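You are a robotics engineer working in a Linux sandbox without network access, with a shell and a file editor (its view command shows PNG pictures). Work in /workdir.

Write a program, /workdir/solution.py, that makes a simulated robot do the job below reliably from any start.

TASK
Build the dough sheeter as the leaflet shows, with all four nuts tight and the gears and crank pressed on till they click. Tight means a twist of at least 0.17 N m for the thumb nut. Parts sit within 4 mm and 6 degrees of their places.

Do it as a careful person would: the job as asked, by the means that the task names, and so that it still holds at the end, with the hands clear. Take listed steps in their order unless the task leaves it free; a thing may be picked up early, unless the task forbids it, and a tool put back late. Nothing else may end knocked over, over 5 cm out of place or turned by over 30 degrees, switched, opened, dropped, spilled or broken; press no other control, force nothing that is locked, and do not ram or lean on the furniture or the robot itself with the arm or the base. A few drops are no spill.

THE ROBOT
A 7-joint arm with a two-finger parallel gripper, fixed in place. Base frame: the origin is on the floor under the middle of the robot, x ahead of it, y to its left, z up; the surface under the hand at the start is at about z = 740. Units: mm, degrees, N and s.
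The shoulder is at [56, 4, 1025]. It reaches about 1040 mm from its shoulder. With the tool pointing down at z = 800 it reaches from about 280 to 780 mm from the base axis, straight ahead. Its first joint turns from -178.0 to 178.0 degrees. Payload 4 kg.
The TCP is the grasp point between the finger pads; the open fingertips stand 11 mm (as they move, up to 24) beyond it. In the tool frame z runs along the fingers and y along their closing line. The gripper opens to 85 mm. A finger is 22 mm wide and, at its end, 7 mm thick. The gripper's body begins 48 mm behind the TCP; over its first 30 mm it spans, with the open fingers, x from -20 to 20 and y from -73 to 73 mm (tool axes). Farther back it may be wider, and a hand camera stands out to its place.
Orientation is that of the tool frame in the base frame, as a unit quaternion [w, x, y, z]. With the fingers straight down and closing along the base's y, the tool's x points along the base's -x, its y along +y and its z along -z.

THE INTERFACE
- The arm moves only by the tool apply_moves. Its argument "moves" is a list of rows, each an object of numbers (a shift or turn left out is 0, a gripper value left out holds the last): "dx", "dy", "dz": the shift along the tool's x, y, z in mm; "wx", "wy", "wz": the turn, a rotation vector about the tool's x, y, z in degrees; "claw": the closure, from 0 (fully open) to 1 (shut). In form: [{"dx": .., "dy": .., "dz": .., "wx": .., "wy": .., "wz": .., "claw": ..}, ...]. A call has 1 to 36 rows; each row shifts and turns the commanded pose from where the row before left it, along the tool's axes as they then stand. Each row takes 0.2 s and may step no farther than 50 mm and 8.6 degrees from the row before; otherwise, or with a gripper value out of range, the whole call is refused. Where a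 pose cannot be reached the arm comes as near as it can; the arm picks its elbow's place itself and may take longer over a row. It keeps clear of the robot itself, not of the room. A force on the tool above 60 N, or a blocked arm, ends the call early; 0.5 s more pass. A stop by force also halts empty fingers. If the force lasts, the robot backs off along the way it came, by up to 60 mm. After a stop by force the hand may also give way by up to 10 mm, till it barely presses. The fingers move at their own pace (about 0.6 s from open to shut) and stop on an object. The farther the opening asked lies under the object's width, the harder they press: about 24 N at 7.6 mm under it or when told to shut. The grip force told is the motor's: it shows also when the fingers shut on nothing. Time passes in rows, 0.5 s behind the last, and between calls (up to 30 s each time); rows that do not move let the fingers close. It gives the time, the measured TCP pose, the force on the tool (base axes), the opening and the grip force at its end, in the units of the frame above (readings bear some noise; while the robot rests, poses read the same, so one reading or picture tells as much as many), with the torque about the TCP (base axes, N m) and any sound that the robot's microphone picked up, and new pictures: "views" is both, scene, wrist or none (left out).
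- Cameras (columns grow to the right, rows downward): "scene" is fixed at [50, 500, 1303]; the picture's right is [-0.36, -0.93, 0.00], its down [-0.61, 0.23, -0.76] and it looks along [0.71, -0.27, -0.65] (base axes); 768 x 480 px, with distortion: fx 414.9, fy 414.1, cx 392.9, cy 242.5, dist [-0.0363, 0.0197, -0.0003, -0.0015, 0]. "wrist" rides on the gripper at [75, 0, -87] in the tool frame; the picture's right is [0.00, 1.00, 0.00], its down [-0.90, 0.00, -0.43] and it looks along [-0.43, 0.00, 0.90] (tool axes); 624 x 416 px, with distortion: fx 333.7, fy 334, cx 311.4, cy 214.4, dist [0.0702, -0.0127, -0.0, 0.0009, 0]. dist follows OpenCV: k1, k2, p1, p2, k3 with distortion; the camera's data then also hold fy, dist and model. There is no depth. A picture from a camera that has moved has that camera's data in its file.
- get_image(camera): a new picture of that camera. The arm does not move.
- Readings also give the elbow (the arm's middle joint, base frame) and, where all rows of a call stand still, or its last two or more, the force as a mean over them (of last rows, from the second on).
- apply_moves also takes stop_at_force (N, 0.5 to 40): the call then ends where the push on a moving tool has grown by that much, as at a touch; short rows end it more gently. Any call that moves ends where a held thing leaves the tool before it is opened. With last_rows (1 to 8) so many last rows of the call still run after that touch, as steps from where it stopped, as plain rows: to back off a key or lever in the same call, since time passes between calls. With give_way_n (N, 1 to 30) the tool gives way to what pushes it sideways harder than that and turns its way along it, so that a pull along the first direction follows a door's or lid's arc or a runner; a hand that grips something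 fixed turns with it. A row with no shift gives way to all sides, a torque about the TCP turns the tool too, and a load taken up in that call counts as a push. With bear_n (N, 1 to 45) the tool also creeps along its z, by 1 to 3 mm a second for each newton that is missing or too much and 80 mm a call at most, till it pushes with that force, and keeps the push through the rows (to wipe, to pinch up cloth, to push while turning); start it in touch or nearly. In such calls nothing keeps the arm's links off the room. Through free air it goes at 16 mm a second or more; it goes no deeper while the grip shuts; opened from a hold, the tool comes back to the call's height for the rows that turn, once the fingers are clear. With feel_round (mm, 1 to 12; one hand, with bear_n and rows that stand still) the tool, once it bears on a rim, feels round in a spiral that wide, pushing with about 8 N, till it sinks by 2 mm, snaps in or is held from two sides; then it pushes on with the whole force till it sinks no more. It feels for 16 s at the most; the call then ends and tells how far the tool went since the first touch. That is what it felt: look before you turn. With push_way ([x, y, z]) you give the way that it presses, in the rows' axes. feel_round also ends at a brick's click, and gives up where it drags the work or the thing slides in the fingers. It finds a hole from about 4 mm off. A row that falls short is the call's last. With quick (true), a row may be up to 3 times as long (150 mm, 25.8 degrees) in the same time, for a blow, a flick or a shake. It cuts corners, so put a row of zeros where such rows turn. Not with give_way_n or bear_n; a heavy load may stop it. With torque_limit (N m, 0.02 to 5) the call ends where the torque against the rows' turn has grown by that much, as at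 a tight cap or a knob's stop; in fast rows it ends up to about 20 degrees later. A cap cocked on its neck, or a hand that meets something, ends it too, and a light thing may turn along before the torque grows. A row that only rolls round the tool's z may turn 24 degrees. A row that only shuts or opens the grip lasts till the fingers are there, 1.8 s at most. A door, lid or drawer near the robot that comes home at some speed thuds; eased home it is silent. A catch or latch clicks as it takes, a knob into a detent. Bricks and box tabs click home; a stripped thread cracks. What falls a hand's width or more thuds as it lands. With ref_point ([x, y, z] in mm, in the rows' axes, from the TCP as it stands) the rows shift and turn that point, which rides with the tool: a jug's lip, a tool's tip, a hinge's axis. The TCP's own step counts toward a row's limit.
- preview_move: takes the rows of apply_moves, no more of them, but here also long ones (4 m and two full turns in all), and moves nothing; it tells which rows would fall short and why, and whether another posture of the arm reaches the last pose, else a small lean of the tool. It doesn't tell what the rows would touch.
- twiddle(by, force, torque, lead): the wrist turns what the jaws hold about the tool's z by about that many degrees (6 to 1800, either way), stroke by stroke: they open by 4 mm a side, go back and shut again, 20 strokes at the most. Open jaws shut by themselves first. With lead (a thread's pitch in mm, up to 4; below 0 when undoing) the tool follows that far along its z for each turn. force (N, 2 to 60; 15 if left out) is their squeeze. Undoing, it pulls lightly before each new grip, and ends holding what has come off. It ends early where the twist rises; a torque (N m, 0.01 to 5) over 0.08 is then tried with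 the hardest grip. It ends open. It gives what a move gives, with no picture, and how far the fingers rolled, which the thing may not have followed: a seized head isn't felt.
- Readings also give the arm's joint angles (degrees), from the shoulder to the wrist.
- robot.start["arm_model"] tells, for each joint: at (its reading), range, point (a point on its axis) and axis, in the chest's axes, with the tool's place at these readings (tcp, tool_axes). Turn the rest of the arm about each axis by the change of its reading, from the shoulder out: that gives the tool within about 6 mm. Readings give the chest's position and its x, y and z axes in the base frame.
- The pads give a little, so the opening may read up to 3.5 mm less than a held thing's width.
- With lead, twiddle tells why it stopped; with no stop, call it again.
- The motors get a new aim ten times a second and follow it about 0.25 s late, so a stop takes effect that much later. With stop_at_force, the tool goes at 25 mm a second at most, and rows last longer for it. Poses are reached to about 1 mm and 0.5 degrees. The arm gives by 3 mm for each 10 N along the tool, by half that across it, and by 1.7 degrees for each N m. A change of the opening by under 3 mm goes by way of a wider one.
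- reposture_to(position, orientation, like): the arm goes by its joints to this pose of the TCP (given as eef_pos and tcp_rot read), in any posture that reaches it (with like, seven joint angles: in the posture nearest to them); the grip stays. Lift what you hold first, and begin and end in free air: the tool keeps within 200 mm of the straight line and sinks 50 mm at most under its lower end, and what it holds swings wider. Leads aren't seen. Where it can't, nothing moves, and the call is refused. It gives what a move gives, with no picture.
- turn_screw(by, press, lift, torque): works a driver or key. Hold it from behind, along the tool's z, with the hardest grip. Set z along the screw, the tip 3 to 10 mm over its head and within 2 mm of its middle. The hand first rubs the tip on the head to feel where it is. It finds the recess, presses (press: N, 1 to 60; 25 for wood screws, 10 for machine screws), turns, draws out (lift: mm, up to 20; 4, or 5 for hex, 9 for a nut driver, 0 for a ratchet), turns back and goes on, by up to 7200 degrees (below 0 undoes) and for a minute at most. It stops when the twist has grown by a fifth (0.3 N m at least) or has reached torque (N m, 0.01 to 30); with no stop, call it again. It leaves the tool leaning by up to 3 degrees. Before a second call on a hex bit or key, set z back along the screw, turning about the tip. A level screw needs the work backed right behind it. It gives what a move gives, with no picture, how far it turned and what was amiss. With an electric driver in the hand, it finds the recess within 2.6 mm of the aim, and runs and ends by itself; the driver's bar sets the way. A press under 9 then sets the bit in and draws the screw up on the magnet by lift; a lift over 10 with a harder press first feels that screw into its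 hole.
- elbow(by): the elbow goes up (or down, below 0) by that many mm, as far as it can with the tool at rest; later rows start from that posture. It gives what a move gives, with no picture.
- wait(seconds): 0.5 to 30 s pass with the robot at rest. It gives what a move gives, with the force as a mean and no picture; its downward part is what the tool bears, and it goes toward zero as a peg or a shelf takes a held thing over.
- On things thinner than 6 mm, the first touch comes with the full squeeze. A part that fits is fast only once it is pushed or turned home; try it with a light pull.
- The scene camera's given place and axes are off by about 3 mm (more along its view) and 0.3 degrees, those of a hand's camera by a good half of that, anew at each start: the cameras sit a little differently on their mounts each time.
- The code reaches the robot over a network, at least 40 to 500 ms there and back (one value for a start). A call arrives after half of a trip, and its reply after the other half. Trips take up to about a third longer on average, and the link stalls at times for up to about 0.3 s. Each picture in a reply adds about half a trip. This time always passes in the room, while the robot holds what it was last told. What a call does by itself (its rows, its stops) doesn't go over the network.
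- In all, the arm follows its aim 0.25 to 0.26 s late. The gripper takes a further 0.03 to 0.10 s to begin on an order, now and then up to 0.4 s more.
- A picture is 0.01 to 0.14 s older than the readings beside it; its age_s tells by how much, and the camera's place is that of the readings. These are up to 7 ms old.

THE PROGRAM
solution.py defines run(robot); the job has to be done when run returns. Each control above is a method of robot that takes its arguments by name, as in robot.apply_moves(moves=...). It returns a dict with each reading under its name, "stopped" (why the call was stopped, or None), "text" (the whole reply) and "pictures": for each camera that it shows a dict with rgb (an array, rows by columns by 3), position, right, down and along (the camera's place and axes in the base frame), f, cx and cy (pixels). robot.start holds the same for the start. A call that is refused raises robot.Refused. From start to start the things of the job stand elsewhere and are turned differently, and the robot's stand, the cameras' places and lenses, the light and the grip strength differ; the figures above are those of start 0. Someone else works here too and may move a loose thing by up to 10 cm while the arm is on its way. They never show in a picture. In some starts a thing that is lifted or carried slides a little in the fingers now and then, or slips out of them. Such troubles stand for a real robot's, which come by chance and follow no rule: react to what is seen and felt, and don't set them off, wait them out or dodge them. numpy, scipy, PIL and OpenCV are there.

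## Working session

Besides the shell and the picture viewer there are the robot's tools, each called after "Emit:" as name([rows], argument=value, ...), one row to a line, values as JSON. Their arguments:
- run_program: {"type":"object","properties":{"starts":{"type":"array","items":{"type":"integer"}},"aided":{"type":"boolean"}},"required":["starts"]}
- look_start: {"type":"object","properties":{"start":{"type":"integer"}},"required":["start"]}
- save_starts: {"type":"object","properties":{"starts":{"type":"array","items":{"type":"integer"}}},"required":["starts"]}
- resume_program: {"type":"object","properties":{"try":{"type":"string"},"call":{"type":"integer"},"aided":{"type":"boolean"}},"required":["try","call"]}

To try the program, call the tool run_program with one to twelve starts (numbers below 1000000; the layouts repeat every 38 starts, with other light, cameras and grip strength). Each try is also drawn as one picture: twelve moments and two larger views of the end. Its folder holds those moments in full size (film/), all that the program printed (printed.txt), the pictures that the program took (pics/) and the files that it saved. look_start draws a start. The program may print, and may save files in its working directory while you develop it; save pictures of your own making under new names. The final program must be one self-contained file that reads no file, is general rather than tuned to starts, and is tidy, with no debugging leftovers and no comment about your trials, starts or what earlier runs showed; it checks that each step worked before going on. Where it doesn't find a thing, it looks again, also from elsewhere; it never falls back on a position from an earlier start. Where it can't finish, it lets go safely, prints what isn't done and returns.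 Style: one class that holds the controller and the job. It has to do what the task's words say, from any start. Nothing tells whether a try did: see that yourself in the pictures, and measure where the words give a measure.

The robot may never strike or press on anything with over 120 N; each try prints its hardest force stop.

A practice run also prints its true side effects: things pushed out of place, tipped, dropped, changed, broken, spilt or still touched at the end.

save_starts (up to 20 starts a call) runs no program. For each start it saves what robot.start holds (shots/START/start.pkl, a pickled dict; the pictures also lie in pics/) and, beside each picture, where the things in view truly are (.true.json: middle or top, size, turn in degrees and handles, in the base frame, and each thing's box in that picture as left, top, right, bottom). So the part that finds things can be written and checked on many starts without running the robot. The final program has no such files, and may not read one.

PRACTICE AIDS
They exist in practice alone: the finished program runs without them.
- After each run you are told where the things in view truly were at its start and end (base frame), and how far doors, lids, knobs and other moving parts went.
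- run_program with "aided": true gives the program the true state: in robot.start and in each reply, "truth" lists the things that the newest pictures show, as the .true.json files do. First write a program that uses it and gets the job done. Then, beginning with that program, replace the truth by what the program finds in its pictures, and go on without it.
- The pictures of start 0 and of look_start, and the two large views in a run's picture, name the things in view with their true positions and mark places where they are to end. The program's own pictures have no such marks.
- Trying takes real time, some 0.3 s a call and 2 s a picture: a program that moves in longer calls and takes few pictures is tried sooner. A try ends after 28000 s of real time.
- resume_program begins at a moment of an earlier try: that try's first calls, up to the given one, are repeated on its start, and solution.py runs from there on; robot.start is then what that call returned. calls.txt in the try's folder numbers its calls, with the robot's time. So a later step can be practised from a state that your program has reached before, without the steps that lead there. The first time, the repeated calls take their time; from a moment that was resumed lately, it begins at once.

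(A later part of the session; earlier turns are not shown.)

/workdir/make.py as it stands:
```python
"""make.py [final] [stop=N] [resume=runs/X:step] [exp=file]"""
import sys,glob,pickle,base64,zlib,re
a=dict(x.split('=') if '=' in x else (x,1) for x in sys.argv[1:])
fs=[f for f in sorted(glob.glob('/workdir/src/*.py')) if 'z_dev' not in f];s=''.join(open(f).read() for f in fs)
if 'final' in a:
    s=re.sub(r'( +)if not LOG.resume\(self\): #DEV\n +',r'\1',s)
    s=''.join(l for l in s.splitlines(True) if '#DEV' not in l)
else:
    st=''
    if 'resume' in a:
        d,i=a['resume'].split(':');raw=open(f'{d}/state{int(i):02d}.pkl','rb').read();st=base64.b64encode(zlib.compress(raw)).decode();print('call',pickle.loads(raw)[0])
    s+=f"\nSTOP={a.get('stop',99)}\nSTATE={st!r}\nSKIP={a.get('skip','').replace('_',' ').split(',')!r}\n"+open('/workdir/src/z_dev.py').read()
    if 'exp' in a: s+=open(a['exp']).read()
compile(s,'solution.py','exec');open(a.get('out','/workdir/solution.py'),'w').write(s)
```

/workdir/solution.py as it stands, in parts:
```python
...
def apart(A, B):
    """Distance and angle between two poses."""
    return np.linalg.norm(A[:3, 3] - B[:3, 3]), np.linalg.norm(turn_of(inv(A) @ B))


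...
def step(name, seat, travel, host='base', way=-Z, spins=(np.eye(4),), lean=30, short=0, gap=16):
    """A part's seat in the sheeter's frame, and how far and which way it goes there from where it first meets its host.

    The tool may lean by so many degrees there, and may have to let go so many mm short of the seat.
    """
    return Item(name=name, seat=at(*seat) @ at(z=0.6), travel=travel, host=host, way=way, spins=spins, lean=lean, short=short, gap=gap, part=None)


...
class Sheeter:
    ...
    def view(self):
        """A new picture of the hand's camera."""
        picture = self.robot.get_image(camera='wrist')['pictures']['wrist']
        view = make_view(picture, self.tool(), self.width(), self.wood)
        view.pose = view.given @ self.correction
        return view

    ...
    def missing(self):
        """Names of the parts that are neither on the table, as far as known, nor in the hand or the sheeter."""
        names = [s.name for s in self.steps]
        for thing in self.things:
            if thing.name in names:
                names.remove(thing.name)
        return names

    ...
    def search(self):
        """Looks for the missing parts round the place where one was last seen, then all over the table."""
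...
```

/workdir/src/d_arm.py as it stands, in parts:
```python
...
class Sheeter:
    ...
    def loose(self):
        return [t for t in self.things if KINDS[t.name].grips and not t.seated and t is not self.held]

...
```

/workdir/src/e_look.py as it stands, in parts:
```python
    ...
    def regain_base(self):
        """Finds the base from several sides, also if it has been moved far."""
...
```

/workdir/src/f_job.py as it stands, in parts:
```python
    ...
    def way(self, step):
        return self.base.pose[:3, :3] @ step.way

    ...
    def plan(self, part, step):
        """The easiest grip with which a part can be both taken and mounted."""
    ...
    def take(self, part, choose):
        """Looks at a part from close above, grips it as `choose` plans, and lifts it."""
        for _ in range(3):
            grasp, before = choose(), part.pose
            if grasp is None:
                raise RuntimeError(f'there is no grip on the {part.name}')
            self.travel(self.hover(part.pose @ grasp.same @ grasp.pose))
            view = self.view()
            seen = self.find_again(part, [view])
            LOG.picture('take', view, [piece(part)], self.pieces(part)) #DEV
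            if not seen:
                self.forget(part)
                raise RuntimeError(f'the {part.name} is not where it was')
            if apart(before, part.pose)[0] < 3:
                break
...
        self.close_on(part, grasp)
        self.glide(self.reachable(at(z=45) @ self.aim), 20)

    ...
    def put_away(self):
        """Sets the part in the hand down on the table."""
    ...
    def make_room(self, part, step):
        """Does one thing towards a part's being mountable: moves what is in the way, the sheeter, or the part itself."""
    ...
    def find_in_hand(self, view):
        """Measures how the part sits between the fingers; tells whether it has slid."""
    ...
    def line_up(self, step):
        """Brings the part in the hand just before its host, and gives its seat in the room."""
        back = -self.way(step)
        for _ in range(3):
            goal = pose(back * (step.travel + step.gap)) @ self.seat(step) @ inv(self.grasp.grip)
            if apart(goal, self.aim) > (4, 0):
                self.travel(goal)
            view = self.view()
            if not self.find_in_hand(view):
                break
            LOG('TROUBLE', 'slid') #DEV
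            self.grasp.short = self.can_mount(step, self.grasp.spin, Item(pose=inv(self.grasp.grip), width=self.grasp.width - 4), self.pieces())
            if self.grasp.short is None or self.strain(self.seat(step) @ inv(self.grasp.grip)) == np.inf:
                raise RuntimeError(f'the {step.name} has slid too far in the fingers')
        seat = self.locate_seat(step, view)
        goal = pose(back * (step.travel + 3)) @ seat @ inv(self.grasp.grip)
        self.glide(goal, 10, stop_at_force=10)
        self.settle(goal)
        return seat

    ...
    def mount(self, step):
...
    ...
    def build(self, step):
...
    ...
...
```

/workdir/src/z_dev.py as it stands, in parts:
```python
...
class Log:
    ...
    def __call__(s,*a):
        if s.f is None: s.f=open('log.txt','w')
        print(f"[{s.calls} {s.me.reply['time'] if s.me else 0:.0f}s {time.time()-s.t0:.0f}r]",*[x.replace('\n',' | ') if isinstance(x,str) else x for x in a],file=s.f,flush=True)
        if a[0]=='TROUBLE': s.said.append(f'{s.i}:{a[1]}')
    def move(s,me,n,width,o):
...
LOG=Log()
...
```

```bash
                return True
            self.relax()
            if self.remaining(step, seat) > step.travel - 4.5:
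                break
        return False

    def tighten(self, step, seat):
        """Runs a nut down its rod with the hand centred on it; tells whether the twist rose to well over tight."""
        centred = at(z=2) @ seat @ self.grasp.pose
        for _ in range(24):
            start = frame(centred[:3, 3], centred[:3, 2], self.aim[:3, 1])
            turn = self.reply['joint angles'][6] - 75
            self.send([start @ at(yaw=turn * share) for share in np.linspace(0, 1, int(abs(turn) / 22) + 2)])
            self.reply = self.robot.twiddle(by=150, force=15, torque=0.25, lead=1)
            self.aim = self.tool()
            LOG.move(self, 0, None, {}) #DEV
            if 'torque asked for' in self.reply['text']:
                return True
        return False

    def weigh_seat(self, step, part, views):
        """How well the pictures show a part on the way to its seat, and how far short of it."""
        kind, way, others = KINDS[part.name], self.way(step), self.pieces(part)
        if step.snaps:
            part.pose = scan(views, kind.shape, [part.pose @ turn for turn in turns(X, 5)], np.zeros((1, 3)), 3)[0]
        best = -1, 0
        for short in np.arange(0, step.travel, 4):
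            T = pose(-way * short) @ part.pose
            motion, found, seen = fit(views, [(kind.shape, T)], others, T, np.r_[0.5 + 1.5 * abs(way @ T[:3, :3]), 0.7, 0.7, 0.7], (4, 3, 2, 2))
            merit = found * likeness(views, kind, motion @ T, others)
            if merit > best[0] + 0.05:
                best = merit, (part.pose - motion @ T)[:3, 3] @ way
                LOG('check', part.name, f'{best[1]:.1f} found {found:.2f} {merit:.2f} of {seen:.0f}') #DEV
            if best[0] > 0.5:
                break
        return best

    def inspect(self, step, part):
        """How far short of its seat the pictures show a part that was let go; None if they do not show it."""
        views = [self.view()]
        self.find_base(views)
        merit, short = self.weigh_seat(step, part, views)
        if merit < 0.45 or short > 3:
            views.append(self.best_view(part, views[0]))
            self.find_base(views)
            merit, short = self.weigh_seat(step, part, views)
        LOG.picture('check', views[-1], [piece(part)], self.pieces(part)) #DEV
        return short if merit > 0.3 else None

    def mount(self, step):
        """Puts the part in the hand in its place, and makes sure that it is there."""
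        part, grasp, way = self.held, self.grasp, self.way(step)
        for attempt in range(4):
            seat = self.line_up(step)
            home = self.insert(step, seat)
            deep = self.remaining(step, seat) < step.travel - 9 and not step.snaps
            if home or deep and attempt or self.push(-way, step.travel + step.gap - self.remaining(step, seat), 4, 12):
                break
            LOG('TROUBLE', 'stuck') #DEV
        else:
            raise RuntimeError(f'the {step.name} does not go in')
        for _ in range(3):
            self.let_go(7)
            part.pose, part.seated = seat, True
            tight = not step.thread or self.tighten(step, seat)
            self.back_off()
            short = self.inspect(step, part)
            if short is None:
                break
            if short < 3 and tight:
                step.part = part
                return
            LOG('TROUBLE', f'short {short:.1f}') #DEV
            seat, part.pose = self.seat(step), pose(-way * short) @ self.seat(step)
            self.travel(self.hover(part.pose @ grasp.pose))
            self.close_on(part, grasp)
            self.push(way, short + 5, 1.5, 14)
        if self.held:
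            self.let_go(7)
            self.back_off()
        self.forget(part)
        raise RuntimeError(f'the {step.name} is not in its place')

    # The job

    def build(self, step):
        """Works at a step till it is done, putting right what goes wrong on the way."""
        trouble = None
        for _ in range(12):
            try:
                if self.held:
                    self.put_away()
                    self.regain_base()
                if self.missing():
                    self.search()
                parts = [t for t in self.loose() if t.name == step.name]
                if not parts:
                    raise RuntimeError(f'no {step.name} is in sight')
                part = min(parts, key=lambda t: apart(t.pose, self.base.pose @ step.seat)[0])
                if self.plan(part, step):
                    self.take(part, lambda: self.plan(part, step))
                    return self.mount(step)
                self.make_room(part, step)
            except (RuntimeError, self.robot.Refused) as error:
                LOG('TROUBLE', error) #DEV
                trouble = error
        raise RuntimeError(trouble or f'the {step.name} cannot be brought to its place')

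    def finish(self):
        """Sets down what is still held and takes the hand clear."""
        if self.held:
            try:
                self.put_away()
            except RuntimeError:
                self.push(-Z, self.aim[2, 3] - TABLE, 5, 5)
                if self.held:
                    self.let_go(12)
        self.glide(self.reachable(at(z=max(20, 1080 - self.aim[2, 3])) @ self.aim), 25)

    def run(self):
        try:
            if not LOG.resume(self): #DEV
                self.survey()
            for step in self.steps:
                LOG.save(self, step) #DEV
                if step.name in SKIP or step.part: continue #DEV
                self.build(step)
            LOG.final(self) #DEV
        except (RuntimeError, self.robot.Refused) as trouble:
            print(f'Stopped, as {trouble}. Not mounted:', ', '.join(step.name for step in self.steps if not step.part))
        self.finish()


def run(robot):
    Sheeter(robot).run()
E
python3 - <<'E'
p='/workdir/src/f_job.py';s=open(p).read()
s=s.replace("""        part.pose = part.pose @ grasp.same
        self.close_on""","""        part.pose = grasp.origin = part.pose @ grasp.same
        self.close_on""")
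open(p,'w').write(s)
p='/workdir/src/z_dev.py';s=open(p).read()
s=s.replace("""    def save(s,me,i):
        s.i=i
""","""    def final(s,me):
        s.i=20;s('STEP 20 end')
        for v in me.views_of(put(me.base.pose,(60,-20,80)),300,(-120,0,120)): s.picture('end',v,[piece(t) for t in me.built()],[])
    def save(s,me,st):
        s.i=i=[k for k,t in enumerate(me.steps) if t is st][0]
""").replace("traceback.format_exc()[-500:]","traceback.format_exc()[-250:]")
open(p,'w').write(s)
E
cat > tmp/plan2.py <<'E'
exec(open('tmp/st.py').read())
def fake(s):
    st=pickle.load(open(f'shots/{s}/start.pkl','rb'));me=Sheeter(Item(start=st));got=pickle.load(open(f'tmp/got{s}.pkl','rb'))
    me.things=[Item(name=n,pose=T,seated=n=='base') for n,T,_ in got];me.base=[t for t in me.things if t.name=='base'][0];me.table=table_top(runviews(f'runs/009_start{s}',slice(1,12)));return me
def dry(me,verbose=()):
    notes=[]
    def shift(part):
        for thing in sorted(me.loose(), key=lambda t: apart(t.pose, part.pose)[0])[:3]:
            g=me.plan_shift(thing)
            if g: notes.append(f'[shift {thing.name} {me.polar(thing.pose@g.same@g.pose)[[1,3,4]].round()} to {g.place[:2,3]}]');thing.pose=g.place;return
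        raise RuntimeError('no grip')
    def drag(v): notes.append(f'[drag {v.round()}]');me.move_base(pose(v))
    me.shift,me.drag=shift,drag
    for st in me.steps:
        if st.part: continue
        t0=time.time()
        for k in range(6):
            loose=[t for t in me.loose() if t.name==st.name]
            if not loose: notes.append('MISSING '+st.name);break
            p=min(loose,key=lambda t:apart(t.pose,me.base.pose@st.seat)[0]);g=me.plan(p,st)
            if g:
                seat=me.base.pose@st.seat@g.spin
                if st.name in verbose: notes.append(f'({st.name} {me.polar(p.pose@g.same@g.pose)[[1,3,4,5]].round()} {me.polar(seat@g.pose)[[1,3,4,5]].round()} {g.pose[:3,3].round()} s{g.short})')
                p.pose=seat;p.seated=True;st.part=p;break
            try: me.make_room(p,st)
            except RuntimeError as e: notes.append(f'FAIL {st.name} {e}');break
        else: notes.append('LOOP '+st.name)
        if time.time()-t0>8: notes.append(f'{st.name} {time.time()-t0:.0f}s')
    return ' '.join(notes)
if __name__=='__main__':
    for s in sys.argv[1:]:
        me=load(s,0) if 'runs' in s else fake(int(s));print(s,dry(me),flush=True)
E
export OMP_NUM_THREADS=1; (python3 tmp/plan2.py 0 2 4 5 11 12 > tmp/o1.txt 2>&1 &) ; sleep 2; python3 tmp/plan2.py 13 14 26 29 31 35 2>&1 | tail -20; sleep 5; cat tmp/o1.txt
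```

```text
13 [shift gap block [665.   4. -20.] to [ 72. 536.]]
14 [shift bronze bearing [320. -14.  14.] to [536. 296.]] [shift gap block [685.  -6.  -8.] to [332. 488.]] [shift thumb nut [717. -10.  -2.] to [492. 356.]] [shift thumb nut [677.  -2. -20.] to [492. 356.]]
26 [drag [-41.   7.   0.]] white gear 35s
29 [shift gap block [670.   3. -10.] to [524. 300.]] [shift thumb nut [676.   1. -10.] to [492. 356.]] [shift thumb nut [673.  -1. -10.] to [428. 420.]] [shift white gear [380.  -0.  -0.] to [ 556. -260.]] [drag [-67.  -1.   0.]] white gear 126s
31 [shift gap block [708.  10. -17.] to [256. 524.]] [shift cap bar [682.  -2. -12.] to [348. 480.]]
35 
0 [shift cap bar [724. -37. -15.] to [504. 340.]] [shift thumb nut [691.  -1. -10.] to [504. 340.]] [shift thumb nut [672.   1. -10.] to [492. 356.]] MISSING thumb nut
2 [shift gap block [690.  15. -13.] to [384. 292.]]
4 
5 [shift gap block [694.   4.  -9.] to [428. 296.]]
11 [shift bronze bearing [302.   5.   9.] to [404. 416.]] [shift bronze bearing [685.   4.  -9.] to [420. 428.]] [shift gap block [703.  14. -14.] to [420. 428.]] [shift thumb nut [700.  -3. -20.] to [396. 448.]] [drag [42. -2.  0.]] white gear 62s
12 [shift thumb nut [700.  -1. -10.] to [524. 312.]]
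```

```bash
cd /workdir && python3 - <<'E'
p='/workdir/src/f_job.py';s=open(p).read()
s=s.replace("if apart(goal, self.aim) > (4, 0):","if apart(goal, self.aim)[0] > 4:")
i=s.index("    def build(self");j=s.index("    def finish(")
s=s[:i]+'''    def build(self, step):
        """Works at a step till it is done, putting right what goes wrong on the way."""
        troubles = []
        for _ in range(16):
            try:
                if self.held:
                    self.put_away()
                    self.regain_base()
                if step.name in self.missing() or troubles and self.missing():
                    self.search()
                parts = [t for t in self.loose() if t.name == step.name]
                if not parts:
                    raise RuntimeError(f'no {step.name} is in sight')
                part = min(parts, key=lambda t: apart(t.pose, self.base.pose @ step.seat)[0])
                if self.plan(part, step):
                    self.take(part, lambda: self.plan(part, step))
                    self.mount(step)
                    return
                self.make_room(part, step)
            except (RuntimeError, ValueError, self.robot.Refused) as error:
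                LOG('TROUBLE', error if type(error) is RuntimeError else traceback.format_exc()[-700:]) #DEV
                troubles.append(str(error))
                if troubles.count(str(error)) > 3:
                    raise RuntimeError(error) from error
        raise RuntimeError(f'the {step.name} cannot be brought to its place')

'''+s[j:]
s=s.replace("""            view = self.view()
            if not self.find_in_hand(view):""","""            view = self.view()
            LOG.dump(self, 'hand') #DEV
            if not self.find_in_hand(view):""")
open(p,'w').write(s)
p='/workdir/src/z_dev.py';s=open(p).read()
s=s.replace("    def final(s,me):","""    def dump(s,me,tag):
        pickle.dump((s.calls,{k:v for k,v in vars(me).items() if k not in('robot','steps','table','reply')},{k:v for k,v in me.reply.items() if k!='pictures'}),open(f'd{s.calls:03d}_{s.i:02d}_{tag}.pkl','wb'))
    def final(s,me):""")
s=s.replace("s.said.append(f'{s.i}:{a[1]}')","s.said.append(f'{s.i}:{str(a[1])[-60:]}'.replace('the ',''))").replace("[-600:]","[-300:]")
open(p,'w').write(s)
E
python3 make.py && python3 -m pyflakes solution.py 2>&1 | head
```

```text
python3.13: No module named pyflakes
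```

Emit:
run_program(starts=[0,11,20,26,29,15,37,31,9,16,36,33])

```text
start 0: the program ran to its end; ended at 2577 s after 988 calls; force stops 0; side effects: sh nut2 on the floor; picture: runs/017_start0/film.png
truly, at the start (base frame, mm): sheeter base middle [604.0, 107.0, 821.0], turned -94.0 degrees; slotted cheek middle [624.0, 306.0, 800.0], turned -57.0 degrees; cap bar middle [725.0, 499.0, 748.0], turned -107.0 degrees; low bronze bearing middle [407.0, 404.0, 750.0], turned 159.0 degrees; gap block middle [329.0, 82.0, 761.0], turned 30.0 degrees; top bearing middle [382.0, 476.0, 757.0], turned 146.0 degrees; slotted cheek middle [545.0, 401.0, 800.0], turned -81.0 degrees; cap bar middle [377.0, 559.0, 748.0], turned 123.0 degrees; low bronze bearing middle [393.0, 112.0, 750.0], turned 118.0 degrees; gap block middle [476.0, 185.0, 761.0], turned -36.0 degrees; top bearing middle [500.0, 585.0, 757.0], turned 158.0 degrees; white roller middle [560.0, -188.0, 766.0], turned -180.0 degrees; steel roller middle [632.0, -195.0, 766.0], turned 180.0 degrees; feed bridge middle [400.0, -209.0, 785.0], turned -144.0 degrees; thumb nut middle [674.0, 428.0, 748.0], turned 178.0 degrees; thumb nut middle [557.0, 472.0, 748.0], turned -9.0 degrees
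truly, at the end (base frame, mm): sheeter base middle [604.0, 107.0, 821.0], turned -94.0 degrees; slotted cheek middle [638.0, 187.0, 817.0], turned 86.0 degrees; cap bar middle [638.0, 187.0, 885.0], turned -93.0 degrees; low bronze bearing middle [627.0, 24.0, 789.0], turned 86.0 degrees; gap block middle [627.0, 23.0, 820.0], turned 86.0 degrees; top bearing middle [638.0, 187.0, 859.0], turned 86.0 degrees; slotted cheek middle [627.0, 24.0, 817.0], turned -94.0 degrees; cap bar middle [627.0, 24.0, 885.0], turned 86.0 degrees; low bronze bearing middle [637.0, 187.0, 789.0], turned 87.0 degrees; gap block middle [637.0, 187.0, 820.0], turned -94.0 degrees; top bearing middle [627.0, 23.0, 859.0], turned 87.0 degrees; white roller middle [632.0, 97.0, 799.0], turned 176.0 degrees; steel roller middle [631.0, 89.0, 842.0], turned 176.0 degrees; feed bridge middle [400.0, -209.0, 785.0], turned -144.0 degrees; thumb nut middle [607.0, 189.0, 901.0], turned 148.0 degrees; thumb nut middle [667.0, 185.0, 901.0], turned -77.0 degrees
Stopped, as no thumb nut is in sight. Not mounted: thumb nut, thumb nut, white gear, black gear, crank, feed bridge
step 14 real 3609 4:white roller slipped out; 4:slid; 9:top bearing slipped out; 13:thumb nut slipped out; 13:thumb nut slipped out; 14:thumb nut slipped out; 14:thumb nut is not where it was; 14:no thumb nut is in sight; 14:no thumb nut is in sight; 14:no thumb nut is in sight; 14:no thumb nut is in sight

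start 11: the program ran to its end; ended at 2015 s after 719 calls; force stops 0; side effects: none; picture: runs/017_start11/film.png
truly, at the start (base frame, mm): sheeter base middle [491.0, 85.0, 821.0], turned 177.0 degrees; slotted cheek middle [552.0, 269.0, 800.0], turned -103.0 degrees; cap bar middle [326.0, 499.0, 748.0], turned 151.0 degrees; low bronze bearing middle [546.0, 554.0, 750.0], turned 162.0 degrees; gap block middle [680.0, 482.0, 761.0], turned 167.0 degrees; top bearing middle [426.0, 300.0, 757.0], turned 34.0 degrees; slotted cheek middle [463.0, 436.0, 800.0], turned -98.0 degrees; cap bar middle [309.0, 284.0, 748.0], turned -38.0 degrees; low bronze bearing middle [308.0, 47.0, 750.0], turned 66.0 degrees; gap block middle [304.0, 145.0, 761.0], turned -172.0 degrees; top bearing middle [635.0, 264.0, 757.0], turned -45.0 degrees; white roller middle [510.0, -188.0, 766.0], turned -180.0 degrees; steel roller middle [582.0, -195.0, 766.0], turned 180.0 degrees; feed bridge middle [403.0, -270.0, 785.0], turned 97.0 degrees; thumb nut middle [417.0, 240.0, 748.0], turned 74.0 degrees; thumb nut middle [327.0, 621.0, 748.0], turned 73.0 degrees
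truly, at the end (base frame, mm): sheeter base middle [505.0, 83.0, 821.0], turned 178.0 degrees; slotted cheek middle [586.0, 51.0, 817.0], turned 178.0 degrees; cap bar middle [422.0, 58.0, 885.0], turned 178.0 degrees; gap block middle [422.0, 57.0, 820.0], turned 178.0 degrees; top bearing middle [422.0, 57.0, 859.0], turned -2.0 degrees; slotted cheek middle [423.0, 57.0, 817.0], turned 178.0 degrees; cap bar middle [586.0, 51.0, 885.0], turned -1.0 degrees; low bronze bearing middle [587.0, 51.0, 789.0], turned -2.0 degrees; gap block middle [587.0, 51.0, 820.0], turned 178.0 degrees; top bearing middle [587.0, 51.0, 859.0], turned -2.0 degrees; white roller middle [498.0, 55.0, 799.0], turned -92.0 degrees; steel roller middle [490.0, 54.0, 842.0], turned 88.0 degrees; feed bridge middle [507.0, 121.0, 793.0], turned 178.0 degrees; thumb nut middle [587.0, 82.0, 901.0], turned 20.0 degrees; thumb nut middle [423.0, 88.0, 901.0], turned 22.0 degrees; thumb nut middle [421.0, 28.0, 901.0], turned 79.0 degrees
step 20 real 3794 10:stuck; 13:thumb nut slipped out; 17:slid; 17:black gear has slid too far in fingers; 19:stuck; 19:stuck; 19:stuck; 19:stuck; 19:feed bridge does not go in; 19:slid

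start 20: the program ran to its end; ended at 268 s after 91 calls; force stops 0; side effects: none; picture: runs/017_start20/film.png
truly, at the start (base frame, mm): sheeter base middle [378.0, 40.0, 821.0], turned 174.0 degrees; slotted cheek middle [589.0, 179.0, 800.0], turned -92.0 degrees; cap bar middle [460.0, 397.0, 748.0], turned -7.0 degrees; low bronze bearing middle [380.0, 430.0, 750.0], turned 38.0 degrees; gap block middle [402.0, 352.0, 761.0], turned 40.0 degrees; top bearing middle [389.0, 218.0, 757.0], turned 100.0 degrees; slotted cheek middle [586.0, 269.0, 800.0], turned -125.0 degrees; cap bar middle [561.0, 553.0, 748.0], turned 58.0 degrees; low bronze bearing middle [252.0, 376.0, 750.0], turned -16.0 degrees; gap block middle [262.0, 252.0, 761.0], turned 88.0 degrees; top bearing middle [307.0, 393.0, 757.0], turned -164.0 degrees; white roller middle [460.0, -288.0, 766.0], turned -180.0 degrees; steel roller middle [532.0, -295.0, 766.0], turned 180.0 degrees; feed bridge middle [339.0, -386.0, 785.0], turned 133.0 degrees; thumb nut middle [305.0, 189.0, 748.0], turned -48.0 degrees; thumb nut middle [445.0, 496.0, 748.0], turned -103.0 degrees
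truly, at the end (base frame, mm): sheeter base middle [378.0, 40.0, 821.0], turned 174.0 degrees; slotted cheek middle [457.0, 3.0, 817.0], turned 174.0 degrees; cap bar middle [460.0, 397.0, 748.0], turned -7.0 degrees; low bronze bearing middle [380.0, 430.0, 750.0], turned 38.0 degrees; gap block middle [402.0, 352.0, 761.0], turned 40.0 degrees; top bearing middle [389.0, 218.0, 757.0], turned 100.0 degrees; slotted cheek middle [294.0, 20.0, 817.0], turned 174.0 degrees; cap bar middle [561.0, 553.0, 748.0], turned 58.0 degrees; low bronze bearing middle [457.0, 3.0, 789.0], turned -6.0 degrees; gap block middle [262.0, 252.0, 761.0], turned 88.0 degrees; top bearing middle [307.0, 393.0, 757.0], turned -164.0 degrees; white roller middle [460.0, -288.0, 766.0], turned -180.0 degrees; steel roller middle [532.0, -295.0, 766.0], turned 180.0 degrees; feed bridge middle [339.0, -386.0, 785.0], turned 133.0 degrees; thumb nut middle [305.0, 189.0, 748.0], turned -48.0 degrees; thumb nut middle [445.0, 496.0, 748.0], turned -103.0 degrees
Stopped, as there is no grip on the sheeter. Not mounted: bronze bearing, white roller, gap block, gap block, steel roller, top bearing, top bearing, cap bar, cap bar, thumb nut, thumb nut, thumb nut, thumb nut, white gear, black gear, crank, feed bridge
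step 3 real 622 3:there is no grip on sheeter; 3:there is no grip on sheeter; 3:there is no grip on sheeter; 3:there is no grip on sheeter

start 26: the program ran to its end; ended at 2570 s after 906 calls; force stops 0; side effects: none; picture: runs/017_start26/film.png
truly, at the start (base frame, mm): sheeter base middle [590.0, 60.0, 821.0], turned -10.0 degrees; slotted cheek middle [722.0, 250.0, 800.0], turned -93.0 degrees; cap bar middle [504.0, 497.0, 748.0], turned 172.0 degrees; low bronze bearing middle [392.0, 332.0, 750.0], turned 58.0 degrees; gap block middle [555.0, 430.0, 761.0], turned 170.0 degrees; top bearing middle [562.0, 549.0, 757.0], turned 71.0 degrees; slotted cheek middle [657.0, 322.0, 800.0], turned -80.0 degrees; cap bar middle [444.0, 457.0, 748.0], turned 3.0 degrees; low bronze bearing middle [419.0, 36.0, 750.0], turned -56.0 degrees; gap block middle [387.0, 191.0, 761.0], turned 20.0 degrees; top bearing middle [640.0, 493.0, 757.0], turned -84.0 degrees; white roller middle [610.0, -238.0, 766.0], turned -180.0 degrees; steel roller middle [682.0, -245.0, 766.0], turned 180.0 degrees; feed bridge middle [450.0, -369.0, 785.0], turned 95.0 degrees; thumb nut middle [388.0, 423.0, 748.0], turned 166.0 degrees; thumb nut middle [568.0, 333.0, 748.0], turned 2.0 degrees
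truly, at the end (base frame, mm): feed bridge middle [552.0, -384.0, 772.0], turned 56.0 degrees
Stopped, as no feed bridge is in sight. Not mounted: feed bridge
step 19 real 4296 19:feed bridge has slid too far in fingers; 19:slid; 19:feed bridge has slid too far in fingers; 19:slid; 19:feed bridge has slid too far in fingers; 19:feed bridge slipped out; 19:no feed bridge is in sight; 19:no feed bridge is in sight; 19:no feed bridge is in sight; 19:no feed bridge is in sight

start 29: the program ran to its end; ended at 2056 s after 658 calls; force stops 0; side effects: none; picture: runs/017_start29/film.png
truly, at the start (base frame, mm): sheeter base middle [613.0, 15.0, 821.0], turned 0.0 degrees; slotted cheek middle [595.0, 228.0, 800.0], turned -110.0 degrees; cap bar middle [601.0, 396.0, 748.0], turned 69.0 degrees; low bronze bearing middle [698.0, 165.0, 750.0], turned -14.0 degrees; gap block middle [457.0, 300.0, 761.0], turned 54.0 degrees; top bearing middle [386.0, 330.0, 757.0], turned -17.0 degrees; slotted cheek middle [577.0, 305.0, 800.0], turned -108.0 degrees; cap bar middle [452.0, 473.0, 748.0], turned -103.0 degrees; low bronze bearing middle [423.0, -1.0, 750.0], turned 89.0 degrees; gap block middle [493.0, 581.0, 761.0], turned -22.0 degrees; top bearing middle [446.0, 397.0, 757.0], turned -179.0 degrees; white roller middle [560.0, -238.0, 766.0], turned -180.0 degrees; steel roller middle [632.0, -245.0, 766.0], turned 180.0 degrees; feed bridge middle [395.0, -250.0, 785.0], turned 32.0 degrees; thumb nut middle [548.0, 542.0, 748.0], turned -30.0 degrees; thumb nut middle [613.0, 481.0, 748.0], turned -105.0 degrees
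truly, at the end (base frame, mm): sheeter base middle [555.0, 15.0, 821.0], turned 2.0 degrees; slotted cheek middle [472.0, 41.0, 817.0], turned -178.0 degrees; cap bar middle [472.0, 41.0, 885.0], turned -178.0 degrees; low bronze bearing middle [637.0, 46.0, 789.0], turned 2.0 degrees; gap block middle [471.0, 41.0, 820.0], turned -178.0 degrees; top bearing middle [471.0, 41.0, 859.0], turned 2.0 degrees; slotted cheek middle [636.0, 46.0, 817.0], turned -178.0 degrees; cap bar middle [636.0, 46.0, 885.0], turned 1.0 degrees; gap block middle [636.0, 46.0, 820.0], turned 2.0 degrees; top bearing middle [636.0, 46.0, 859.0], turned -178.0 degrees; white roller middle [560.0, 43.0, 799.0], turned 92.0 degrees; steel roller middle [568.0, 44.0, 842.0], turned -88.0 degrees; feed bridge middle [556.0, -23.0, 793.0], turned 2.0 degrees; thumb nut middle [635.0, 76.0, 901.0], turned -115.0 degrees; thumb nut middle [637.0, 16.0, 901.0], turned 179.0 degrees; thumb nut middle [473.0, 11.0, 901.0], turned -110.0 degrees
step 20 real 3649 1:stuck; 10:cap bar slipped out; 19:slid; 19:feed bridge has slid too far in fingers; 19:slid

start 15: the program ran to its end; ended at 2232 s after 737 calls; force stops 0; side effects: none; picture: runs/017_start15/film.png
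truly, at the start (base frame, mm): sheeter base middle [552.0, 22.0, 821.0], turned -5.0 degrees; slotted cheek middle [558.0, 162.0, 800.0], turned -78.0 degrees; cap bar middle [340.0, 104.0, 748.0], turned -135.0 degrees; low bronze bearing middle [330.0, 5.0, 750.0], turned 120.0 degrees; gap block middle [389.0, 514.0, 761.0], turned -16.0 degrees; top bearing middle [445.0, 262.0, 757.0], turned 91.0 degrees; slotted cheek middle [607.0, 236.0, 800.0], turned -63.0 degrees; cap bar middle [319.0, 263.0, 748.0], turned -61.0 degrees; low bronze bearing middle [297.0, 572.0, 750.0], turned -169.0 degrees; gap block middle [321.0, 440.0, 761.0], turned -66.0 degrees; top bearing middle [337.0, 374.0, 757.0], turned -151.0 degrees; white roller middle [510.0, -238.0, 766.0], turned -180.0 degrees; steel roller middle [582.0, -245.0, 766.0], turned 180.0 degrees; feed bridge middle [344.0, -299.0, 785.0], turned 96.0 degrees; thumb nut middle [625.0, 438.0, 748.0], turned 159.0 degrees; thumb nut middle [455.0, 178.0, 748.0], turned -69.0 degrees
truly, at the end (base frame, mm): sheeter base middle [493.0, 28.0, 821.0], turned -4.0 degrees; slotted cheek middle [414.0, 61.0, 817.0], turned 176.0 degrees; cap bar middle [414.0, 61.0, 885.0], turned -4.0 degrees; low bronze bearing middle [414.0, 61.0, 789.0], turned 176.0 degrees; gap block middle [578.0, 50.0, 820.0], turned -4.0 degrees; top bearing middle [413.0, 61.0, 859.0], turned 176.0 degrees; slotted cheek middle [578.0, 50.0, 817.0], turned -4.0 degrees; cap bar middle [576.0, 50.0, 885.0], turned -4.0 degrees; low bronze bearing middle [578.0, 50.0, 789.0], turned 176.0 degrees; gap block middle [413.0, 62.0, 820.0], turned -4.0 degrees; top bearing middle [577.0, 50.0, 859.0], turned 176.0 degrees; white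 roller middle [502.0, 55.0, 799.0], turned 86.0 degrees; steel roller middle [510.0, 55.0, 842.0], turned -94.0 degrees; feed bridge middle [377.0, -381.0, 785.0], turned 40.0 degrees; thumb nut middle [579.0, 80.0, 901.0], turned 76.0 degrees; thumb nut middle [411.0, 32.0, 901.0], turned -131.0 degrees
Stopped, as the feed bridge has slid too far in the fingers. Not mounted: feed bridge
step 19 real 3972 ot go in; 19:slid; 19:stuck; 19:stuck; 19:stuck; 19:stuck; 19:feed bridge does not go in; 19:slid; 19:feed bridge has slid too far in fingers; 19:slid; 19:feed bridge has slid too far in fingers; 19:slid; 19:feed bridge has slid too far in fingers; 19:slid; 19:feed bridge has slid too far in fingers

start 37: the program ran to its end; ended at 2590 s after 893 calls; force stops 0; side effects: none; picture: runs/017_start37/film.png
truly, at the start (base frame, mm): sheeter base middle [562.0, 100.0, 821.0], turned -25.0 degrees; slotted cheek middle [619.0, 252.0, 800.0], turned -80.0 degrees; cap bar middle [637.0, 404.0, 748.0], turned -7.0 degrees; low bronze bearing middle [377.0, 302.0, 750.0], turned -74.0 degrees; gap block middle [337.0, 463.0, 761.0], turned 161.0 degrees; top bearing middle [375.0, 134.0, 757.0], turned 31.0 degrees; slotted cheek middle [629.0, 318.0, 800.0], turned -67.0 degrees; cap bar middle [519.0, 552.0, 748.0], turned -82.0 degrees; low bronze bearing middle [504.0, 295.0, 750.0], turned -45.0 degrees; gap block middle [440.0, 412.0, 761.0], turned -97.0 degrees; top bearing middle [377.0, 224.0, 757.0], turned 58.0 degrees; white roller middle [560.0, -238.0, 766.0], turned -180.0 degrees; steel roller middle [632.0, -245.0, 766.0], turned 180.0 degrees; feed bridge middle [414.0, -314.0, 785.0], turned -23.0 degrees; thumb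 nut middle [648.0, 514.0, 748.0], turned 93.0 degrees; thumb nut middle [517.0, 353.0, 748.0], turned -20.0 degrees
truly, at the end (base frame, mm): sheeter base middle [569.0, 120.0, 821.0], turned -30.0 degrees; slotted cheek middle [512.0, 186.0, 817.0], turned 150.0 degrees; cap bar middle [512.0, 186.0, 885.0], turned -30.0 degrees; gap block middle [654.0, 105.0, 820.0], turned 150.0 degrees; top bearing middle [511.0, 187.0, 859.0], turned 150.0 degrees; slotted cheek middle [654.0, 105.0, 817.0], turned 150.0 degrees; cap bar middle [654.0, 104.0, 885.0], turned -29.0 degrees; low bronze bearing middle [511.0, 186.0, 789.0], turned -30.0 degrees; gap block middle [511.0, 187.0, 820.0], turned -30.0 degrees; top bearing middle [654.0, 105.0, 859.0], turned 150.0 degrees; white roller middle [588.0, 143.0, 799.0], turned 60.0 degrees; steel roller middle [595.0, 138.0, 842.0], turned -120.0 degrees; feed bridge middle [457.0, -400.0, 772.0], turned 53.0 degrees; thumb nut middle [639.0, 78.0, 901.0], turned 37.0 degrees; thumb nut middle [497.0, 160.0, 901.0], turned -94.0 degrees; thumb nut middle [527.0, 212.0, 901.0], turned 78.0 degrees
Stopped, as no feed bridge is in sight. Not mounted: feed bridge
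step 19 real 4215 o feed bridge is in sight; 19:base is not where it was; 19:slid; 19:feed bridge has slid too far in fingers; 19:feed bridge slipped out; 19:slid; 19:arm does not get there; 19:feed bridge is not where it was; 19:no feed bridge is in sight; 19:no feed bridge is in sight; 19:no feed bridge is in sight

start 31: the program ran to its end; ended at 2508 s after 859 calls; force stops 0; side effects: none; picture: runs/017_start31/film.png
truly, at the start (base frame, mm): sheeter base middle [494.0, 225.0, 821.0], turned -132.0 degrees; slotted cheek middle [384.0, 406.0, 800.0], turned -39.0 degrees; cap bar middle [436.0, 648.0, 748.0], turned 50.0 degrees; low bronze bearing middle [153.0, 618.0, 750.0], turned -59.0 degrees; gap block middle [345.0, 753.0, 761.0], turned 96.0 degrees; top bearing middle [598.0, 407.0, 757.0], turned -33.0 degrees; slotted cheek middle [358.0, 510.0, 800.0], turned -32.0 degrees; cap bar middle [467.0, 498.0, 748.0], turned -103.0 degrees; low bronze bearing middle [228.0, 476.0, 750.0], turned -97.0 degrees; gap block middle [379.0, 313.0, 761.0], turned -4.0 degrees; top bearing middle [355.0, 135.0, 757.0], turned 145.0 degrees; white roller middle [741.0, 51.0, 766.0], turned -135.0 degrees; steel roller middle [796.0, 97.0, 766.0], turned -135.0 degrees; feed bridge middle [666.0, -69.0, 785.0], turned 147.0 degrees; thumb nut middle [229.0, 398.0, 748.0], turned -149.0 degrees; thumb nut middle [303.0, 202.0, 748.0], turned 151.0 degrees
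truly, at the end (base frame, mm): sheeter base middle [508.0, 211.0, 821.0], turned -128.0 degrees; slotted cheek middle [580.0, 259.0, 817.0], turned 53.0 degrees; cap bar middle [481.0, 129.0, 885.0], turned -127.0 degrees; gap block middle [480.0, 129.0, 820.0], turned -128.0 degrees; top bearing middle [580.0, 260.0, 859.0], turned -128.0 degrees; slotted cheek middle [480.0, 129.0, 817.0], turned -128.0 degrees; cap bar middle [581.0, 259.0, 885.0], turned -128.0 degrees; gap block middle [581.0, 260.0, 820.0], turned -127.0 degrees; top bearing middle [480.0, 130.0, 859.0], turned 52.0 degrees; white roller middle [526.0, 189.0, 799.0], turned -38.0 degrees; steel roller middle [521.0, 183.0, 842.0], turned 142.0 degrees; feed bridge middle [696.0, -15.0, 772.0], turned 158.0 degrees; thumb nut middle [604.0, 240.0, 901.0], turned 148.0 degrees; thumb nut middle [557.0, 277.0, 901.0], turned 107.0 degrees; thumb nut middle [456.0, 147.0, 901.0], turned -41.0 degrees; thumb nut middle [504.0, 111.0, 901.0], turned -157.0 degrees
Stopped, as no feed bridge is in sight. Not mounted: feed bridge
step 19 real 4303 9:stuck; 19:stuck; 19:stuck; 19:stuck; 19:feed bridge does not go in; 19:feed bridge is not where it was; 19:slid; 19:arm does not get there; 19:feed bridge is not where it was; 19:no feed bridge is in sight; 19:no feed bridge is in sight; 19:no feed bridge is in sight; 19:no feed bridge is in sight

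start 9: the program ran to its end; ended at 1000 s after 499 calls; force stops 0; side effects: none; picture: runs/017_start9/film.png
truly, at the start (base frame, mm): sheeter base middle [450.0, 168.0, 821.0], turned -115.0 degrees; slotted cheek middle [627.0, 328.0, 800.0], turned -98.0 degrees; cap bar middle [415.0, 445.0, 748.0], turned -175.0 degrees; low bronze bearing middle [324.0, 424.0, 750.0], turned 108.0 degrees; gap block middle [624.0, 397.0, 761.0], turned 45.0 degrees; top bearing middle [429.0, 641.0, 757.0], turned -17.0 degrees; slotted cheek middle [488.0, 467.0, 800.0], turned -111.0 degrees; cap bar middle [618.0, 653.0, 748.0], turned -139.0 degrees; low bronze bearing middle [535.0, 371.0, 750.0], turned 77.0 degrees; gap block middle [450.0, 537.0, 761.0], turned 126.0 degrees; top bearing middle [548.0, 550.0, 757.0], turned 132.0 degrees; white roller middle [510.0, -138.0, 766.0], turned -180.0 degrees; steel roller middle [582.0, -145.0, 766.0], turned 180.0 degrees; feed bridge middle [715.0, -165.0, 785.0], turned 62.0 degrees; thumb nut middle [437.0, 702.0, 748.0], turned -54.0 degrees; thumb nut middle [366.0, 529.0, 748.0], turned 23.0 degrees
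truly, at the end (base frame, mm): sheeter base middle [450.0, 168.0, 821.0], turned -115.0 degrees; slotted cheek middle [510.0, 230.0, 817.0], turned -115.0 degrees; cap bar middle [511.0, 230.0, 885.0], turned 65.0 degrees; low bronze bearing middle [441.0, 81.0, 789.0], turned 65.0 degrees; gap block middle [510.0, 229.0, 820.0], turned 65.0 degrees; top bearing middle [442.0, 81.0, 859.0], turned 65.0 degrees; slotted cheek middle [441.0, 82.0, 817.0], turned -114.0 degrees; cap bar middle [618.0, 653.0, 748.0], turned -139.0 degrees; low bronze bearing middle [510.0, 229.0, 789.0], turned 65.0 degrees; gap block middle [442.0, 82.0, 820.0], turned 65.0 degrees; top bearing middle [510.0, 229.0, 859.0], turned 65.0 degrees; white roller middle [473.0, 149.0, 799.0], turned 155.0 degrees; steel roller middle [470.0, 141.0, 842.0], turned 155.0 degrees; feed bridge middle [715.0, -165.0, 785.0], turned 62.0 degrees; thumb nut middle [317.0, 385.0, 748.0], turned -112.0 degrees; thumb nut middle [503.0, 355.0, 748.0], turned 3.0 degrees
Stopped, as the cap bar cannot be brought to its place. Not mounted: cap bar, thumb nut, thumb nut, thumb nut, thumb nut, white gear, black gear, crank, feed bridge
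step 11 real 1460 2:bronze bearing slipped out; 9:top bearing slipped out

start 16: the program ran to its end; ended at 1665 s after 556 calls; force stops 0; side effects: none; picture: runs/017_start16/film.png
truly, at the start (base frame, mm): sheeter base middle [414.0, 47.0, 821.0], turned 80.0 degrees; slotted cheek middle [583.0, 102.0, 800.0], turned -84.0 degrees; cap bar middle [459.0, 314.0, 748.0], turned 101.0 degrees; low bronze bearing middle [376.0, 331.0, 750.0], turned -90.0 degrees; gap block middle [705.0, 318.0, 761.0], turned -93.0 degrees; top bearing middle [278.0, 192.0, 757.0], turned 166.0 degrees; slotted cheek middle [565.0, 218.0, 800.0], turned -69.0 degrees; cap bar middle [660.0, 234.0, 748.0], turned -2.0 degrees; low bronze bearing middle [580.0, 341.0, 750.0], turned -41.0 degrees; gap block middle [732.0, 443.0, 761.0], turned 153.0 degrees; top bearing middle [261.0, -86.0, 757.0], turned 13.0 degrees; white roller middle [510.0, -288.0, 766.0], turned -180.0 degrees; steel roller middle [582.0, -295.0, 766.0], turned 180.0 degrees; feed bridge middle [353.0, -402.0, 785.0], turned -113.0 degrees; thumb nut middle [517.0, 364.0, 748.0], turned -76.0 degrees; thumb nut middle [484.0, 228.0, 748.0], turned -25.0 degrees
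truly, at the end (base frame, mm): sheeter base middle [414.0, 47.0, 821.0], turned 80.0 degrees; slotted cheek middle [371.0, -29.0, 817.0], turned -100.0 degrees; cap bar middle [372.0, -29.0, 885.0], turned 80.0 degrees; gap block middle [371.0, -29.0, 820.0], turned -100.0 degrees; top bearing middle [399.0, 133.0, 859.0], turned 80.0 degrees; slotted cheek middle [399.0, 133.0, 817.0], turned -100.0 degrees; cap bar middle [399.0, 132.0, 885.0], turned -100.0 degrees; gap block middle [399.0, 133.0, 820.0], turned 80.0 degrees; top bearing middle [371.0, -29.0, 859.0], turned 80.0 degrees; white roller middle [387.0, 58.0, 799.0], turned 170.0 degrees; steel roller middle [387.0, 66.0, 842.0], turned -10.0 degrees; feed bridge middle [450.0, 41.0, 793.0], turned -100.0 degrees; thumb nut middle [429.0, 128.0, 901.0], turned -116.0 degrees; thumb nut middle [401.0, -34.0, 901.0], turned -103.0 degrees; thumb nut middle [370.0, 138.0, 901.0], turned -84.0 degrees; thumb nut middle [342.0, -24.0, 901.0], turned 127.0 degrees
step 20 real 3093 19:slid

start 36: the program ran to its end; ended at 2718 s after 920 calls; force stops 0; side effects: none; picture: runs/017_start36/film.png
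truly, at the start (base frame, mm): sheeter base middle [503.0, 104.0, 821.0], turned -149.0 degrees; slotted cheek middle [436.0, 320.0, 800.0], turned -85.0 degrees; cap bar middle [411.0, 455.0, 748.0], turned -46.0 degrees; low bronze bearing middle [646.0, 627.0, 750.0], turned 21.0 degrees; gap block middle [501.0, 527.0, 761.0], turned -77.0 degrees; top bearing middle [333.0, 165.0, 757.0], turned -13.0 degrees; slotted cheek middle [605.0, 387.0, 800.0], turned -114.0 degrees; cap bar middle [634.0, 519.0, 748.0], turned -119.0 degrees; low bronze bearing middle [329.0, 477.0, 750.0], turned -169.0 degrees; gap block middle [383.0, 672.0, 761.0], turned 164.0 degrees; top bearing middle [305.0, 98.0, 757.0], turned -32.0 degrees; white roller middle [510.0, -188.0, 766.0], turned -180.0 degrees; steel roller middle [582.0, -195.0, 766.0], turned 180.0 degrees; feed bridge middle [377.0, -207.0, 785.0], turned -112.0 degrees; thumb nut middle [307.0, 564.0, 748.0], turned 168.0 degrees; thumb nut middle [384.0, 570.0, 748.0], turned 149.0 degrees
truly, at the end (base frame, mm): sheeter base middle [516.0, 95.0, 821.0], turned -156.0 degrees; slotted cheek middle [603.0, 103.0, 817.0], turned -156.0 degrees; cap bar middle [603.0, 104.0, 885.0], turned -156.0 degrees; gap block middle [603.0, 103.0, 820.0], turned -156.0 degrees; top bearing middle [603.0, 103.0, 859.0], turned -156.0 degrees; slotted cheek middle [453.0, 37.0, 817.0], turned -156.0 degrees; cap bar middle [453.0, 37.0, 885.0], turned -156.0 degrees; gap block middle [453.0, 36.0, 820.0], turned 24.0 degrees; top bearing middle [453.0, 36.0, 859.0], turned -156.0 degrees; white roller middle [522.0, 67.0, 799.0], turned -66.0 degrees; steel roller middle [515.0, 63.0, 842.0], turned 114.0 degrees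; feed bridge middle [411.0, -225.0, 772.0], turned -120.0 degrees; thumb nut middle [465.0, 9.0, 901.0], turned 74.0 degrees; thumb nut middle [441.0, 64.0, 901.0], turned 55.0 degrees; thumb nut middle [591.0, 130.0, 901.0], turned -162.0 degrees; thumb nut middle [615.0, 75.0, 901.0], turned -82.0 degrees
Stopped, as no feed bridge is in sight. Not mounted: feed bridge
step 19 real 4217 5:stuck; 15:thumb nut slipped out; 19:slid; 19:arm does not get there; 19:feed bridge is not where it was; 19:no feed bridge is in sight; 19:no feed bridge is in sight; 19:no feed bridge is in sight; 19:no feed bridge is in sight

start 33: the program ran to its end; ended at 1044 s after 574 calls; force stops 0; side effects: sh gap0 on the floor; picture: runs/017_start33/film.png
truly, at the start (base frame, mm): sheeter base middle [629.0, 86.0, 821.0], turned 88.0 degrees; slotted cheek middle [733.0, 276.0, 800.0], turned -119.0 degrees; cap bar middle [697.0, 641.0, 748.0], turned 123.0 degrees; low bronze bearing middle [506.0, 374.0, 750.0], turned -11.0 degrees; gap block middle [433.0, 300.0, 761.0], turned 165.0 degrees; top bearing middle [458.0, 170.0, 757.0], turned 122.0 degrees; slotted cheek middle [588.0, 303.0, 800.0], turned -74.0 degrees; cap bar middle [668.0, 362.0, 748.0], turned 102.0 degrees; low bronze bearing middle [471.0, 37.0, 750.0], turned -18.0 degrees; gap block middle [486.0, 690.0, 761.0], turned -57.0 degrees; top bearing middle [392.0, 214.0, 757.0], turned 166.0 degrees; white roller middle [610.0, -188.0, 766.0], turned -180.0 degrees; steel roller middle [682.0, -195.0, 766.0], turned 180.0 degrees; feed bridge middle [495.0, -273.0, 785.0], turned 138.0 degrees; thumb nut middle [472.0, 242.0, 748.0], turned 38.0 degrees; thumb nut middle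 [537.0, 461.0, 748.0], turned -138.0 degrees
truly, at the end (base frame, mm): sheeter base middle [629.0, 86.0, 821.0], turned 88.0 degrees; slotted cheek middle [604.0, 170.0, 817.0], turned -92.0 degrees; cap bar middle [697.0, 641.0, 748.0], turned 123.0 degrees; low bronze bearing middle [604.0, 171.0, 789.0], turned -93.0 degrees; gap block middle [223.0, 315.0, 22.0], turned 125.0 degrees; top bearing middle [458.0, 170.0, 757.0], turned 122.0 degrees; slotted cheek middle [597.0, 6.0, 817.0], turned -92.0 degrees; cap bar middle [668.0, 362.0, 748.0], turned 102.0 degrees; gap block middle [598.0, 6.0, 820.0], turned 88.0 degrees; top bearing middle [392.0, 214.0, 757.0], turned 166.0 degrees; white roller middle [601.0, 96.0, 799.0], turned -2.0 degrees; steel roller middle [682.0, -195.0, 766.0], turned 180.0 degrees; feed bridge middle [495.0, -273.0, 785.0], turned 138.0 degrees; thumb nut middle [472.0, 242.0, 748.0], turned 38.0 degrees; thumb nut middle [537.0, 461.0, 748.0], turned -138.0 degrees; thumb nut middle [654.0, 246.0, 748.0], turned 121.0 degrees
Stopped, as no gap block is in sight. Not mounted: gap block, steel roller, top bearing, top bearing, cap bar, cap bar, thumb nut, thumb nut, thumb nut, thumb nut, white gear, black gear, crank, feed bridge
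step 6 real 1573 5:gap block slipped out; 5:gap block slipped out; 5:gap block slipped out; 6:no gap block is in sight; 6:no gap block is in sight; 6:no gap block is in sight; 6:no gap block is in sight
```

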